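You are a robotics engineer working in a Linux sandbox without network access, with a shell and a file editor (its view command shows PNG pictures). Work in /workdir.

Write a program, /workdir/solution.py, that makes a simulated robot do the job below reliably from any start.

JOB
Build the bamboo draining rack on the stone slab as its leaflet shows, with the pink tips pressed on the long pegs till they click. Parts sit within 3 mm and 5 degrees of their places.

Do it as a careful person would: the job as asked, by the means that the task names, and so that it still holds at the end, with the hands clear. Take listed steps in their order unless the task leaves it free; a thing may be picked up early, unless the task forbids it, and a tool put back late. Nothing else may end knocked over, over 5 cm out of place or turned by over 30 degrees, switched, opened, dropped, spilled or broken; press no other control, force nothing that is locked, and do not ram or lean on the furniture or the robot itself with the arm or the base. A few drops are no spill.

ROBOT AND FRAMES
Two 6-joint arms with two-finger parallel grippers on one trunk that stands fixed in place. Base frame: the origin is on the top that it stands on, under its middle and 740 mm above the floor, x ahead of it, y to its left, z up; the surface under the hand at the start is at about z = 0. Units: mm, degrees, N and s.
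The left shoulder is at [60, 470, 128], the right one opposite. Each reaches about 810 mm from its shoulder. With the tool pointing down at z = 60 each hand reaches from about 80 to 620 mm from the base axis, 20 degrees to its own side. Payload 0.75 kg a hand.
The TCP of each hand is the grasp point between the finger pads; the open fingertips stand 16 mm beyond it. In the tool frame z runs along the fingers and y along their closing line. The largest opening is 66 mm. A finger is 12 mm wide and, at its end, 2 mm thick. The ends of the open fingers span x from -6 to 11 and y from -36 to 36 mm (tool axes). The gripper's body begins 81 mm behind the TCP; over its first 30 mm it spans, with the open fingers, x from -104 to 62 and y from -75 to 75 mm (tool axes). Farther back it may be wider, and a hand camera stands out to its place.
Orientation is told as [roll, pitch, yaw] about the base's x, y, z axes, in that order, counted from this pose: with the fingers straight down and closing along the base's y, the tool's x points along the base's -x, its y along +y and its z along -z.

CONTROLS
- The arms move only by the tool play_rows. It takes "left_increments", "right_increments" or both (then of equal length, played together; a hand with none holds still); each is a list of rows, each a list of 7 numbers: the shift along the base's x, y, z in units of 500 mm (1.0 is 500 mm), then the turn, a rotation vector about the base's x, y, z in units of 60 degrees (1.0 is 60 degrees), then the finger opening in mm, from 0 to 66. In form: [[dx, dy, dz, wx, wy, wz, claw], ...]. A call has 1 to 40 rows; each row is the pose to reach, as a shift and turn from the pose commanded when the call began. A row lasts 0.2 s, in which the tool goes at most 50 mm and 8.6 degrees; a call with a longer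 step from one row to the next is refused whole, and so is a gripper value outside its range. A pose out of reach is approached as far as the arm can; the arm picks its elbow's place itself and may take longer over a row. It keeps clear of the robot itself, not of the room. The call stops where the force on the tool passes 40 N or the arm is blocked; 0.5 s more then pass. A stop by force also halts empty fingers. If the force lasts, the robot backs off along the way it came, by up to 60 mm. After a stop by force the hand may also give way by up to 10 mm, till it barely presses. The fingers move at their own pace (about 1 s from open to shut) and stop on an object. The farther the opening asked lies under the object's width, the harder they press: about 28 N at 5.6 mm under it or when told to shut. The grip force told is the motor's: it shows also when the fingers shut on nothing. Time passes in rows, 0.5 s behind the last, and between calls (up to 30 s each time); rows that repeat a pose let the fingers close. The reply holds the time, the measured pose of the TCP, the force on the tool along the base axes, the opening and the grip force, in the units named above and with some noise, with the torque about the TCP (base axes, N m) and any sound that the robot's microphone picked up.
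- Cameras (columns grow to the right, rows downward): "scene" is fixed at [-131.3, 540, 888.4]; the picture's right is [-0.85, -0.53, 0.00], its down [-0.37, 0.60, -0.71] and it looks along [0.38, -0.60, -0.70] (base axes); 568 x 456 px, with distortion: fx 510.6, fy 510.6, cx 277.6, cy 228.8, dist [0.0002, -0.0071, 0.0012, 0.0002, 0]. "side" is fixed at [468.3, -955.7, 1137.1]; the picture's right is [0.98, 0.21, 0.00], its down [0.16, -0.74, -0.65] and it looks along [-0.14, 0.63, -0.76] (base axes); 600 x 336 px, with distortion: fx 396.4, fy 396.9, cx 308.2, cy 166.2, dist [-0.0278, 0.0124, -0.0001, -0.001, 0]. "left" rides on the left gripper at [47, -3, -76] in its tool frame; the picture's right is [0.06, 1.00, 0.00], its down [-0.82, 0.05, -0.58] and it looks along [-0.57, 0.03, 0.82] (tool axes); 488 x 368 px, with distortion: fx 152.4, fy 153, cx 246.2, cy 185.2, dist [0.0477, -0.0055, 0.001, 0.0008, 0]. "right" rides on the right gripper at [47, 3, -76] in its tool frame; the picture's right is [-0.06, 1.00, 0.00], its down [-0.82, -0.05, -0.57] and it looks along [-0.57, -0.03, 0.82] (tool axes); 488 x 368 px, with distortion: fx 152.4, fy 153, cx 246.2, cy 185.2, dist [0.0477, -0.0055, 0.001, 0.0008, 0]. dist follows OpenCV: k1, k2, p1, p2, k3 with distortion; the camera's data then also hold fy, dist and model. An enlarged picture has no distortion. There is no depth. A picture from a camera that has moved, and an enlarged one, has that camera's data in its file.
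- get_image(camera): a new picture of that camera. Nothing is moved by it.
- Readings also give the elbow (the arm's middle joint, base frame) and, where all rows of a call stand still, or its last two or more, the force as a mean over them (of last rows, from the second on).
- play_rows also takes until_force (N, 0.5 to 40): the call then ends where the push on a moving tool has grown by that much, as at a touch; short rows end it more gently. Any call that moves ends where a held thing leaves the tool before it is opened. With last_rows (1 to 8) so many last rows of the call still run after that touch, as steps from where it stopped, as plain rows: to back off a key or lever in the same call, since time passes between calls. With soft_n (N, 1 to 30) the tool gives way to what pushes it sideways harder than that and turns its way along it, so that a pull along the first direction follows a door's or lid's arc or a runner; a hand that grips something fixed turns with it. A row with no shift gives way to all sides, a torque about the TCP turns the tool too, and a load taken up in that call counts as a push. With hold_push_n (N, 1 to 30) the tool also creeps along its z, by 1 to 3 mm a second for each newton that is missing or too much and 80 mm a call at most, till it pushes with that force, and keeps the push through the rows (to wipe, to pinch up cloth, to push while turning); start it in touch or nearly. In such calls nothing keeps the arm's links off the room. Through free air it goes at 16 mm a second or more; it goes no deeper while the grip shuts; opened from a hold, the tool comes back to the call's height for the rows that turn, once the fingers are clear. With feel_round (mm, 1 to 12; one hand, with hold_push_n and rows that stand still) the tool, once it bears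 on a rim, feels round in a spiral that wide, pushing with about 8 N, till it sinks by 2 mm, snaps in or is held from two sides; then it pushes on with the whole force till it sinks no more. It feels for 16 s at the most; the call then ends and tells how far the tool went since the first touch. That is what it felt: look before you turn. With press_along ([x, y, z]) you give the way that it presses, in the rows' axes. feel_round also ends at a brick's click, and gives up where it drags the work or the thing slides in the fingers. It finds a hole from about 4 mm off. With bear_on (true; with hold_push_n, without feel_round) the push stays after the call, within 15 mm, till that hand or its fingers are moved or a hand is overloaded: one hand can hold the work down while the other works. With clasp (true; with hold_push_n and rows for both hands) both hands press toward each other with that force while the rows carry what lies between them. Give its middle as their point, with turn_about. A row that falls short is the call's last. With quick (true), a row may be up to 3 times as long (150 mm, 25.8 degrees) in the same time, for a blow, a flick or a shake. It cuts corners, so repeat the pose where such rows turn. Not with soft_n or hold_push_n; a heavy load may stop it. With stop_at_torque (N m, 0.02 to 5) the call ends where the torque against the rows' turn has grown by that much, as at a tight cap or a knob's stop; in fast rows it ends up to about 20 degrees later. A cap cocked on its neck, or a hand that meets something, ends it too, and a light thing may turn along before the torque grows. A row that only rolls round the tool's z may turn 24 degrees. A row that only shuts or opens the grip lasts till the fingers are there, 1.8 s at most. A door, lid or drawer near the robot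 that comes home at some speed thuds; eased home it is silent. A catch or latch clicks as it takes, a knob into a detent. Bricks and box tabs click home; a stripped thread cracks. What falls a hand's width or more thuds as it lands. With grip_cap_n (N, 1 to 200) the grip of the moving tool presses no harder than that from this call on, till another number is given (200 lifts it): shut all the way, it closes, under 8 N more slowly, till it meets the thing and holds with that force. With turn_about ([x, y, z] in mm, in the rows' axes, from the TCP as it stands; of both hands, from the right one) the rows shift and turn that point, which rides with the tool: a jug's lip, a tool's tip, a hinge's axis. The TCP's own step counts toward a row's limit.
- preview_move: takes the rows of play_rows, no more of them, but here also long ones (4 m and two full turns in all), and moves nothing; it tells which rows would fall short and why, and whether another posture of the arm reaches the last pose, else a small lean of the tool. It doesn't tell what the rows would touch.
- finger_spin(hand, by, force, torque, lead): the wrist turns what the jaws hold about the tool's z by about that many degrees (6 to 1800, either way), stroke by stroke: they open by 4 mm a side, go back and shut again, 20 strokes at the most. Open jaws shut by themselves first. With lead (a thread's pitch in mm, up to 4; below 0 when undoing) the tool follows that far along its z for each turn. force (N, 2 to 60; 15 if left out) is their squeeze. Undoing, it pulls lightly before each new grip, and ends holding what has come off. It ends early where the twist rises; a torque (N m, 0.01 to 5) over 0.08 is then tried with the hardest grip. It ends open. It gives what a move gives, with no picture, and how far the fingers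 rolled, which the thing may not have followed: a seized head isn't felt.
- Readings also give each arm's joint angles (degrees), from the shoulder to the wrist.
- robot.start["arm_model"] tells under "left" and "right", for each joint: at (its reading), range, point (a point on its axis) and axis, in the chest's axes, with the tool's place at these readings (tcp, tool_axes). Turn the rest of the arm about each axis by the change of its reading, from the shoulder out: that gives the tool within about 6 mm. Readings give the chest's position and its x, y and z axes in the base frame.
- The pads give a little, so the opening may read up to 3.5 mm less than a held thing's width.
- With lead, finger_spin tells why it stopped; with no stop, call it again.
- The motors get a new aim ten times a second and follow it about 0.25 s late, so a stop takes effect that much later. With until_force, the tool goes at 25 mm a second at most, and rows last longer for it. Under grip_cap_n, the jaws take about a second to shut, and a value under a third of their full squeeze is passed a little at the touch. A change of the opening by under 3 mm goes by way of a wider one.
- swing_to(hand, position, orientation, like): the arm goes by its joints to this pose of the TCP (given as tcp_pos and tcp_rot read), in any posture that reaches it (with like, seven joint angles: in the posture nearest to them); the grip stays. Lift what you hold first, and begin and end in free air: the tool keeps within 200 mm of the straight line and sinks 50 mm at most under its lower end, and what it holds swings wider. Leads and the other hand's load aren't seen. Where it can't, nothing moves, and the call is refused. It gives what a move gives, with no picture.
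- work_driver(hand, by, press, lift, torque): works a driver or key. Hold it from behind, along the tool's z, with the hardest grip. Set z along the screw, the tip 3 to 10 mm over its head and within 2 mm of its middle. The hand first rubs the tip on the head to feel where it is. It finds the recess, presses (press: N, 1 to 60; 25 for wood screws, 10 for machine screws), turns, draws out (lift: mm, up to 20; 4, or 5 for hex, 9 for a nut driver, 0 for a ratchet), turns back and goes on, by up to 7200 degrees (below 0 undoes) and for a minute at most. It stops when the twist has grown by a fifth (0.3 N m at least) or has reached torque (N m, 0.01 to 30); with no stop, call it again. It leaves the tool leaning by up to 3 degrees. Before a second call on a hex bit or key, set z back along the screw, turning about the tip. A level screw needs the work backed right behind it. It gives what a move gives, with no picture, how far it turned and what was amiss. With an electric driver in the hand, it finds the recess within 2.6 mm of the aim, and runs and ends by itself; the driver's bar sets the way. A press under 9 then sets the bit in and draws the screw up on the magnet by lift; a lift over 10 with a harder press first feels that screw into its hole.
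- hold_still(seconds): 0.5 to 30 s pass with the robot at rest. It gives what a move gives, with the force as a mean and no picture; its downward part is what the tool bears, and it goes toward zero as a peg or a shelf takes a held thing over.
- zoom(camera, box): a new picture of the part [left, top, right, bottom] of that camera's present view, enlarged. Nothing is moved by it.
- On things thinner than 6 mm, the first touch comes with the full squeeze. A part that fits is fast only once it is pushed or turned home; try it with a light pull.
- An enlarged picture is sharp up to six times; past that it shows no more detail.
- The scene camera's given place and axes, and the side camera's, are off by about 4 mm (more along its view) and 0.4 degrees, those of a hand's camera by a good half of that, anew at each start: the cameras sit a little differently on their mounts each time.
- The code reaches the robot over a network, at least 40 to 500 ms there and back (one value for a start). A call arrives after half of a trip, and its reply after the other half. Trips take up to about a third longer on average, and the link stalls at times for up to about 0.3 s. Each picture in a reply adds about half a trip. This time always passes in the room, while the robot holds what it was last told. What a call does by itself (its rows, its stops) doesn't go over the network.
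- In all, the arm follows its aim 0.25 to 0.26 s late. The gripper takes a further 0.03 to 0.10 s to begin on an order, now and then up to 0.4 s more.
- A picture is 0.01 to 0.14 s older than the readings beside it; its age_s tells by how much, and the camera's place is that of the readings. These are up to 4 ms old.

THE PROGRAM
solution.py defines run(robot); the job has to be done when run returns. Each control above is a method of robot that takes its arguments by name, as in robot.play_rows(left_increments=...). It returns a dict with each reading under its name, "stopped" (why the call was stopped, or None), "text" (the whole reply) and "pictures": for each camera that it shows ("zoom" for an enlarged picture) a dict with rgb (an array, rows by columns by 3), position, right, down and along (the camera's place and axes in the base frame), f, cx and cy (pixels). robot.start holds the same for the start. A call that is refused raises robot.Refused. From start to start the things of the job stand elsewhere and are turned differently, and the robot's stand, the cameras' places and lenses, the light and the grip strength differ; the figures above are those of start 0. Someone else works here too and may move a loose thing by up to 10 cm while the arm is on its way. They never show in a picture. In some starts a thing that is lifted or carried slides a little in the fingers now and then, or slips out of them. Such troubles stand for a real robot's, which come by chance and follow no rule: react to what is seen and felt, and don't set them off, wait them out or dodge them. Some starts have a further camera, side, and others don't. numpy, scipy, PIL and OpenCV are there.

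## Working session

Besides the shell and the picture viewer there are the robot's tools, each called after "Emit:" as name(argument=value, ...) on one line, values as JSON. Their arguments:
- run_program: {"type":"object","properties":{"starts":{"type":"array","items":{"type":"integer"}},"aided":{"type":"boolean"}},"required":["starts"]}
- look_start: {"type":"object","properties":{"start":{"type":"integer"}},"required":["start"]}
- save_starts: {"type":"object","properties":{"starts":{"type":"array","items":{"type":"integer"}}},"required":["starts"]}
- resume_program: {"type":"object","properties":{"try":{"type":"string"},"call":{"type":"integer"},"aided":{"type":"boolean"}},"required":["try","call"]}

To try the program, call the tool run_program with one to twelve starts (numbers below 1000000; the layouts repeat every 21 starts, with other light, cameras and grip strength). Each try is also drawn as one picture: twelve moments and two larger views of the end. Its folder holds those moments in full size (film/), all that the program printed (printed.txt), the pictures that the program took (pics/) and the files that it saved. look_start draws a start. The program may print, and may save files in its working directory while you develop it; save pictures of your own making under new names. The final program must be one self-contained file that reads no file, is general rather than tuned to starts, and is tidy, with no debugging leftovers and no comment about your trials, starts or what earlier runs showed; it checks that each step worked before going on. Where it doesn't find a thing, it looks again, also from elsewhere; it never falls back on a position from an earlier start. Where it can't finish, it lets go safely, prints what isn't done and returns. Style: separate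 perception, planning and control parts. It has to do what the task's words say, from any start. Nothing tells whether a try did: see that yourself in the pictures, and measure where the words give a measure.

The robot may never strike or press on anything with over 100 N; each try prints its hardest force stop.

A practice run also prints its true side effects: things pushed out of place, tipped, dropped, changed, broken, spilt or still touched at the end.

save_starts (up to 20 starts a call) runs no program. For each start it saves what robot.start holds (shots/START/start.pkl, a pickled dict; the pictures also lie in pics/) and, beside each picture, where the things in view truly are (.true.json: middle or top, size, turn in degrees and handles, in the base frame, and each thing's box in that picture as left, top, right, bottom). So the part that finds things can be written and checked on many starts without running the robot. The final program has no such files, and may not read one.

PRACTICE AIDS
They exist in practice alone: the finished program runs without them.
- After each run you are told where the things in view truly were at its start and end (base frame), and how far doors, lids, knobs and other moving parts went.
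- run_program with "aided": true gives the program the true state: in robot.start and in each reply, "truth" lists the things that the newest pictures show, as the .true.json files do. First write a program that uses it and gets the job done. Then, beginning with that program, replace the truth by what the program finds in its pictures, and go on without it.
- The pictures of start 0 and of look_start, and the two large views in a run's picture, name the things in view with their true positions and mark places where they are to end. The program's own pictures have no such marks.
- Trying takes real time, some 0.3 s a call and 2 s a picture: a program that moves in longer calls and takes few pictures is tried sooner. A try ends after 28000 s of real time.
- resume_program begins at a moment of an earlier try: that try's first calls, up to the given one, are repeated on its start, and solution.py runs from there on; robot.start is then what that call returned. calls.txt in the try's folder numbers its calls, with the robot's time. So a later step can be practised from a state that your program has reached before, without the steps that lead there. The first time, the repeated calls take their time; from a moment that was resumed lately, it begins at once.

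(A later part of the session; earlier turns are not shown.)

```bash
cd /workdir; ls; wc -l src/*
```

```text
__pycache__
dev
pics
runs
shots
solution.py
src
start0
    89 src/00_math.py
   238 src/10_shapes.py
   169 src/20_edges.py
    72 src/30_chain.py
   254 src/40_belief.py
   159 src/50_eyes.py
   256 src/55_find.py
    78 src/56_search.py
   137 src/57_scene.py
    42 src/58_seats.py
    95 src/60_room.py
   224 src/65_grasps.py
   170 src/70_arm.py
   433 src/80_job.py
  2416 total
```

```bash
cd /workdir; cat src/80_job.py
```

```text
# ======================================================================== control: the job

SURVEY = {"right": ((5, 250, -5), (45, 250, -5), (85, 230, -5), (70, 430, 10), (52, 460, 12), (28, 460, 12), (5, 430, 5),
                    (10, 260, 0)),
          "left": ((20, 430, 10), (38, 460, 12), (60, 450, 10), (85, 300, 0), (55, 300, 0))}
SURVEY_HEIGHT = 290.0
PATIENCE = 12


class Stuck(Exception):
    """The job can't be finished."""


def root_of(thing):
    return root_of(thing.parent) if isinstance(thing.parent, Thing) else thing


def corners_of(thing):
    return carry(thing.pose(), box_points(thing.shape.low, thing.shape.high, 1e3))


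class Builder:
    """Does the leaflet's steps."""

    def __init__(self, robot):
        self.belief = Belief()
        self.arms = [Arm(robot, self.belief, side) for side in ("right", "left")]
        self.eyes = [Eye(robot, self.belief, name) for name in ("scene", "side") if name in robot.start["pictures"]]
        self.scene = Scene(self.belief)
        self.planner = Planner(self.arms, self.scene)
        self.busy, self.seats = self.arms[1], {}

    # ---- moving

    def engage(self, arm):
        """Makes an arm the busy one, with the other out of its way."""
        if self.busy not in (None, arm):
            self.park(self.busy)
        self.busy = arm

    def travel(self, arm, goal):
        self.engage(arm)
        arm.follow(route(arm, self.planner.terrain(arm.held), moving_points(arm), attainable(arm.chain, goal)))

    def visit(self, arm, tool):
        """Takes a hand's camera to a place from which to look."""
        arm.grip = arm.grip if arm.held else WIDE_OPEN
        self.travel(arm, tool)

    def park(self, arm):
        self.visit(arm, view_pose(arm, 15, 260, 0, 280))
        self.busy = None

    @staticmethod
    def align(arm, goal, keys, tolerance):
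        """Glides to a tool pose till the given points, in tool axes, lie within the tolerance of their aims."""
        for attempt in range(4):
            arm.glide(goal)
            miss = np.linalg.norm((carry(arm.tool(), keys) - carry(goal, keys)) * (1, 1, 0.5), axis=1).max()
            if miss < tolerance + 0.3 * attempt:
                return
            arm.correct()
        if miss > 3.5:
            raise Trouble(f"the {arm.side} arm doesn't get to its aim")

    # ---- looking round

    def tour(self, swing=0):
        """Takes both hand cameras round over the table, calibrating them on the way; returns their views."""
        views = []
        for arm in self.arms:
            for bearing, radius, tilt in SURVEY[arm.side]:
                self.visit(arm, view_pose(arm, bearing + swing, radius, tilt, SURVEY_HEIGHT))
                if radius > 450:
                    arm.glide(arm.tool())
                if radius <= 300 and not arm.held:
                    arm.eye.calibrate()
                views.append(self.scene.view(arm.eye))
                self.scene.discover(LARGE, views[-1:])
        return views

    def inspect(self, frame):
        """An enlarged view of a spot from close by."""
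        arm, tool = self.planner.vantage(frame[:3, 3], 200)
        if self.busy is not arm or np.linalg.norm(arm.tool()[:3, 3] - tool[:3, 3]) > 60:
            self.visit(arm, tool)
        return [self.scene.close_view(self.scene.view(arm.eye), frame)]

    def survey(self):
        """Finds the parts and what else stands on the table; looks again from elsewhere while any are missing."""
        views = self.tour()
        self.scene.review(views)
        views += [self.scene.view(eye, eye.wide) for eye in self.eyes]
        for swing in (-9, 9, None):
            self.scene.clutter = carve(views, self.belief.things)
            self.scene.discover(SMALL, views, self.inspect)
            if swing is None or not self.scene.missing(COUNTS):
                break
            views = self.tour(swing) + views[:13]
            self.scene.discover(LARGE, views)
        self.scene.clutter = carve(views, self.belief.things)

    def confirm(self, arm, thing):
        """Whether a thing is seen where it is believed to be, or at another of the places that it may have kept."""
        before = self.belief.snapshot()
        for haunt in [None] + thing.haunts:
            if haunt:
                self.belief.put(thing, haunt.base, haunt.frame, sliding(thing.kind, 2, 1))
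            if self.scene.look(arm.eye, corners_of(thing)).get(thing, 0) > 0.55:
                return True
            self.belief.restore(before)
        return False

    def seek(self, thing):
        """Looks for a thing that isn't where it was: nearby from several places, then all over the table."""
        spot, views = thing.pose()[:3, 3] * (1, 1, 0), []
        nearby = WORKTOP & (np.linalg.norm(GRID - spot[:2], axis=-1) < 160)
        for height in (220, 250, 280):
            arm, tool = self.planner.vantage(spot, height, [view.camera()[:3, 3] for view in views])
            self.visit(arm, tool)
            views.append(self.scene.view(arm.eye))
            closer = (lambda frame: [self.scene.close_view(views[-1], frame)]) if thing.kind in SMALL else (lambda frame: views)
            if self.confirm(arm, thing) or self.scene.locate(thing, find(thing.kind, views, nearby), closer):
                return
        for swing in (0, 9):
            views = self.tour(swing)
            if self.scene.locate(thing, find(thing.kind, views, WORKTOP), self.inspect if thing.kind in SMALL else lambda frame: views):
                return
        raise Stuck(f"a {thing.kind} can't be found")

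    @staticmethod
    def miss(thing):
        thing.astray = True
        return Trouble(f"the {thing.kind} isn't where it was")

    # ---- taking a part

    def pick(self, arm, thing, grasp):
        hold, root = HOLDS[thing.kind], root_of(thing)
        above, span = thing.shape.high[2] - hold.height, hold.width + 2 * abs(inverse(grasp)[1, 3])
        self.planner.shun(arm, thing.pose() @ grasp, 3)
        arm.grip = opening_for(self.planner.terrain(thing), thing.pose() @ grasp, span)
        self.travel(arm, raised(thing.pose() @ grasp, above + HOVER))
        self.belief.loosen(root, sliding(root.kind, 1.2, 0.5))
        wide = self.scene.look(arm.eye)
        close = self.scene.look(arm.eye, around(raised(thing.pose(), thing.shape.high[2]), 45))
        if close.get(thing, 0) < FAINT or wide.get(thing, 1) < FAINT / 2:
            raise self.miss(thing if wide.get(root, 0) > 0.5 else root)
        pads = np.array([(FINGERTIP_X, 0, FINGERTIP_Z)])
        if arm.grip - span < 14:
            self.align(arm, raised(thing.pose() @ grasp, above + 4), pads, 1.0)
        self.align(arm, thing.pose() @ grasp, pads, 1.3)
        stood, opening = thing.pose(), arm.grip
        arm.set_grip(0)
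        if not -4 < arm.width() - hold.width < 2:
            arm.set_grip(opening)
            raise self.miss(root)
        self.take(arm, thing, stood)
        if root is not thing:
            arm.relax()
            arm.glide(raised(arm.tool(), PULL), 2.5, settle=False)
            self.belief.loosen(root, sliding(root.kind, 2.5, 1))

    def take(self, arm, thing, stood):
        """Hands a part over to the arm in the filter; the pads have centred it and squared it up."""
        thing.haunts = [Seat(thing.kind, thing.parent, thing.value, 0 if thing.parent is None else PULL - 6)]
        held = inverse(arm.tool()) @ stood
        axis = 1 if HOLDS[thing.kind].symmetry <= 2 else None
        across = held[:3, 1] * np.sign(held[1, 1]) if axis else unit(np.array([0, 1, 0]) - held[1, 2] * held[:3, 2])
        held[:3, :3] = turn(np.cross(across, (0, 1, 0))) @ held[:3, :3]
        held[1, 3] = 0.0
        self.belief.put(thing, arm.hand, held, spread((1.0, 0.35, 1.0), (0.5, 1.2, 0.5)), arm.tool())
        arm.held = thing

    # ---- setting a part down

    def sight_held(self, arm, points, slides):
        """Looks at the held part, which may have slid along the pads; returns its support and that of all in view.

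        Of the slides to allow for, a longer one is taken only if it fits the pictures clearly better.
        """
        thing, eye = arm.held, arm.eye
        pictures = [eye.shot(), eye.shot(eye.box_round(points, 3))]
        before, best = self.belief.snapshot(), (-1, None, None)
        for slide in slides:
            self.belief.restore(before)
            self.belief.loosen(thing, spread((slide, 0.1, slide), (0.2, 1.3 * slide, 0.2)), arm.tool())
            supports = [eye.observe(picture, self.belief.things) for picture in pictures]
            mark = np.mean([support[thing] for support in supports if thing in support] or [0])
            if mark > best[0] + 0.18:
                best = (mark, supports[0], self.belief.snapshot())
            if best[0] > 0.75:
                break
        self.belief.restore(best[2])
        return best[:2]

    def approach(self, arm, seat):
        """Looks at the held part and at its seat from above everything, then takes it down to just over the seat."""
        thing, grasped = arm.held, arm.held.value
        self.travel(arm, self.planner.showing(arm, raised(seat.pose(), seat.depth + 18) @ inverse(grasped)))
        points = carry(thing.pose(), outline_points(thing.shape))
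        seen = carry(inverse(arm.eye.node.pose()), points)
        far_end = pose(points[np.argmin(seen[:, 1] / np.linalg.norm(seen, axis=1))])
        mark, support = self.sight_held(arm, around(far_end, 35), (2, 6, 15))
        if mark < FAINT:
            raise Trouble(f"the {thing.kind} can't be made out in the hand")
        if np.linalg.norm(to_twist(inverse(grasped) @ thing.value) / spread(8, 5)) > 1:
            raise Trouble(f"the {thing.kind} has slid in the fingers")
        if seat.base:
            self.check_base(root_of(seat.base), support, 1)
        self.travel(arm, raised(seat.pose(), seat.depth + 18) @ inverse(thing.value))

    def check_base(self, root, support, unseen):
        if np.median([support[member] for member in self.scene.family(root) if member in support] or [unseen]) < FAINT:
            raise self.miss(root)

    def release(self, arm, parent, sigma):
        thing, hold = arm.held, HOLDS[arm.held.kind]
        arm.relax()
        where = thing.pose()
        arm.held = None
        self.belief.put(thing, parent, where if parent is None else inverse(parent.pose()) @ where, sigma)
        arm.set_grip(opening_for(self.planner.terrain(thing), arm.tool(), hold.width))
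        arm.follow(rise(arm, arm.tool(), arm.tool()[2, 3] + thing.shape.high[2] - hold.height + HOVER))

    def set_down(self, arm, seat):
        thing = arm.held
        self.lower(arm, lambda height: raised(seat.pose(), height) @ inverse(thing.value), 18, -1, 2)
        self.release(arm, None, spread(1, 1))
        where = thing.pose()
        self.belief.put(thing, None, flat(*where[:2, 3], 0, yaw_of(where)), sliding(thing.kind, 2.5, 1))
        self.scene.look(arm.eye)

    @staticmethod
    def lower(arm, goal, start, end, push):
        """Goes down through the given heights with the friction shaken out, and bears on the part at the end."""
        heights = np.r_[np.linspace(start, end, int((start - end) / 2) + 4), [end] * 5]
        pushes = np.clip(np.arange(len(heights)) - len(heights) + 7, 0, 4) / 4 * push
        bearing = arm.bearing(arm.held.pose()[:3, 3], -UP)
        joints = np.array([arm.joints_for(goal(height)) for height in heights]) + pushes[:, None] * bearing
        arm.play(joints + shaking(np.r_[np.full(len(heights) - 3, 1.8), 1.2, 0.7, 0]))

    @staticmethod
    def feel_round(arm, goal, height, radius):
        """Circles outward under a light push, so that the part finds its opening."""
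        shares = np.r_[np.linspace(0.25, 1, 26), 0.7, 0.4, 0, 0]
        circle = [pose((share * radius * np.cos(i * 0.6), share * radius * np.sin(i * 0.6), 0)) @ goal(height)
                  for i, share in enumerate(shares)]
        bearing = arm.bearing(arm.held.pose()[:3, 3], -2 * UP)
        arm.play(np.array([arm.joints_for(tool) for tool in circle]) + bearing + shaking(1.8 * np.ceil(shares)))

    def insert(self, arm, seat):
        """Lines the held part up over its seat and feels it home; False if it stays on the rim."""
        thing, root = arm.held, root_of(seat.base)

        def goal(height):
            return raised(seat.pose(), height) @ inverse(thing.value)

        def height_left():
            return seat.miss(thing)[1]

        mouth = around(raised(seat.pose(), seat.depth), 45)
        self.belief.loosen(root, sliding(root.kind, 0.8, 0.25))
        if seat.base is not root:
            self.belief.loosen(seat.base, spread((0.2, 0.2, 0.1), (0.6, 0.6, 0)))
        self.check_base(root, self.sight_held(arm, mouth, (0.5, 5))[1], 0)
        arm.glide(goal(seat.depth + 4))
        self.scene.look(arm.eye, mouth)
        self.align(arm, goal(seat.depth + 2.5), carry(thing.value, seat.keys), 1.2)
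        entry, arm.clicked = seat.depth - 4, False
        self.lower(arm, goal, seat.depth + 2.5, entry, 0)
        if height_left() > entry + 2:
            self.feel_round(arm, goal, entry, 3.0)
        if height_left() > entry + 2:
            return arm.clicked
        self.lower(arm, goal, entry, 0, 3)
        if seat.kind == "tip":
            return self.press(arm, goal) or height_left() < 1
        if height_left() > 1.5:
            self.feel_round(arm, goal, 0, 2.0)
        return height_left() < max(2.5, seat.depth - 10)

    @staticmethod
    def press(arm, goal):
        """Pushes harder and harder along the peg till the tip clicks."""
        bearing = arm.bearing(arm.held.pose()[:3, 3], -UP)
        for force in (6, 9, 12, 16, 20):
            if not arm.clicked:
                arm.play(arm.joints_for(goal(0)) + force * bearing + shaking([1.2, 1.2, 0.8, 0.5, 0]))
        return arm.clicked

    def check_seated(self, arm, thing, seat):
        """Looks whether a part that was let go has settled in its seat."""
        above = seat.miss(thing)[1]
        if above > 2.5:
            self.belief.put(thing, seat.base, raised(seat.frame, above / 2), spread((1.2, 1.2, above / 2), (1.2, 1.2, 0)))
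        support = self.scene.look(arm.eye, around(raised(thing.pose(), thing.shape.high[2]), 60))
        beside, above = seat.miss(thing)
        if arm.clicked:
            return
        if support.get(thing, 1) < FAINT / 2:
            thing.haunts = [seat]
            raise self.miss(thing)
        if beside > (3.5 if seat.keys.any() else 6) or above > (3 if seat.keys.any() else 4):
            raise Trouble(f"the {thing.kind} doesn't sit right")

    def put_down(self, arm, seat):
        """Brings the held part to a seat or to a place on the table and leaves it there."""
        thing = arm.held
        self.approach(arm, seat)
        if seat.base is None:
            return self.set_down(arm, seat)
        thing.haunts = thing.haunts[:1] + [seat]
        if not self.insert(arm, seat):
            raise Trouble(f"the {thing.kind} doesn't go in")
        self.release(arm, seat.base, spread(1.2, (0.4, 1.2, 0.8) if seat.keys.any() else (1.2, 1.2, 0)))
        self.check_seated(arm, thing, seat)

    def fix(self, thing, seat, spin):
        """Notes a part as built."""
        lean = 0.8 if thing.kind.endswith("peg") else 0.05
        self.belief.put(thing, seat.base, seat.spun(spin).frame, spread((0.3, 0.3, 0.1), (lean, lean, 0.1)))
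        thing.built, seat.part = True, thing

    def place(self, move):
        seat = move.seat.spun(move.spin)
        self.planner.shun(move.arm, seat.pose() @ inverse(move.thing.value), 1.5)
        self.put_down(move.arm, seat)
        if seat.base:
            self.fix(move.thing, move.seat, move.spin)

    # ---- the steps

    def recover(self):
        """Takes the strain out of the busy arm and notes a part that has left its fingers."""
        arm = self.busy
        if arm is None:
            return
        thing = arm.held
        if thing and arm.width() < HOLDS[thing.kind].width - 5:
            where, arm.held, thing.astray = thing.pose(), None, True
            self.belief.put(thing, None, flat(*where[:2, 3], 0, yaw_of(where)), sliding(thing.kind, 1, 1))
        with suppress(Trouble):
            arm.anchor(arm.linkage.q)

    def find_strays(self, seats):
        """Seeks the things that aren't where they were; a part that turns up in an empty seat counts as built."""
        for thing in [thing for thing in self.belief.things if thing.astray]:
            self.seek(thing)
            thing.astray, thing.haunts = False, []
            for seat in seats:
                spin = yaw_of(inverse(seat.pose()) @ thing.pose())
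                spin = np.pi * round(spin / np.pi) if seat.keys.any() else spin
                if thing.kind == seat.kind != "tip" and thing.parent is seat.base and max(seat.spun(spin).miss(thing)) < 2.5:
                    self.fix(thing, seat, spin)

    def advance(self, kind, seats):
        """Seats one more part of a kind, or brings one within reach."""
        things = [arm.held for arm in self.arms if arm.held] or self.scene.loose(kind)
        if not things:
            raise Stuck(f"a {kind} is missing")
        for _ in range(12):
            move = self.planner.next_move(things, seats)
            if move.cost >= RISKY:
                break
            arm, thing = move.arm, move.thing
            self.engage(arm)
            grasp = move.grasp if arm.held else self.planner.pick_grasp(move)
            ends = [move.seat.spun(move.spin).pose() @ move.grasp] + ([] if arm.held else [thing.pose() @ grasp])
            barred = [tool for tool in ends if not arm.reaches(tool)]
            if not barred:
                if not arm.held:
                    self.pick(arm, thing, grasp)
                return self.place(move)
            self.planner.shun(arm, barred[0], FAR)
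        self.put_back()
        raise Trouble(f"no arm can bring a {kind} to its place")

    def put_back(self):
        """Returns what the hands hold to where it was taken from."""
        for arm in self.arms:
            if arm.held:
                self.put_down(arm, arm.held.haunts[0])

    def step(self, kind):
        """Fills the seats of one kind, for as long as the setbacks are few."""
        seats = self.seats.setdefault(kind, seats_for(kind, self.scene))
        for _ in range(2 * len(seats) + PATIENCE):
            empty = [seat for seat in seats if seat.part is None]
            if not empty:
                return
            try:
                if any(thing.astray for thing in self.belief.things):
                    self.find_strays(empty)
                else:
                    self.advance(kind, empty)
            except Trouble as trouble:
                print(f"setback: {trouble}")
                self.recover()
        raise Stuck(f"too many setbacks with a {kind}")

    def build(self):
        if self.scene.missing(["slab"]):
            raise Stuck("the slab can't be found")
        for kind in STEPS:
            self.step(kind)

    def finish(self):
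        """Leaves nothing in the hands and takes them clear of the rack."""
        for task in (self.put_back, self.put_back, lambda: self.busy and self.park(self.busy)):
            try:
                task()
            except Trouble:
                self.recover()

    def undone(self):
        """The number of parts of each kind that aren't in their places."""
        left = {kind: count - sum(thing.built for thing in self.scene.of_kind(kind)) for kind, count in STEPS.items()}
        return {kind: count for kind, count in left.items() if count}


def run(robot):
    builder = Builder(robot)
    try:
        builder.survey()
        builder.build()
    except (Trouble, Stuck) as reason:
        print(f"giving up: {reason}")
        builder.recover()
    builder.finish()
    undone = builder.undone()
    print("not in place: " + ", ".join(f"{count} x {kind}" for kind, count in undone.items()) if undone else "the rack is built")
```

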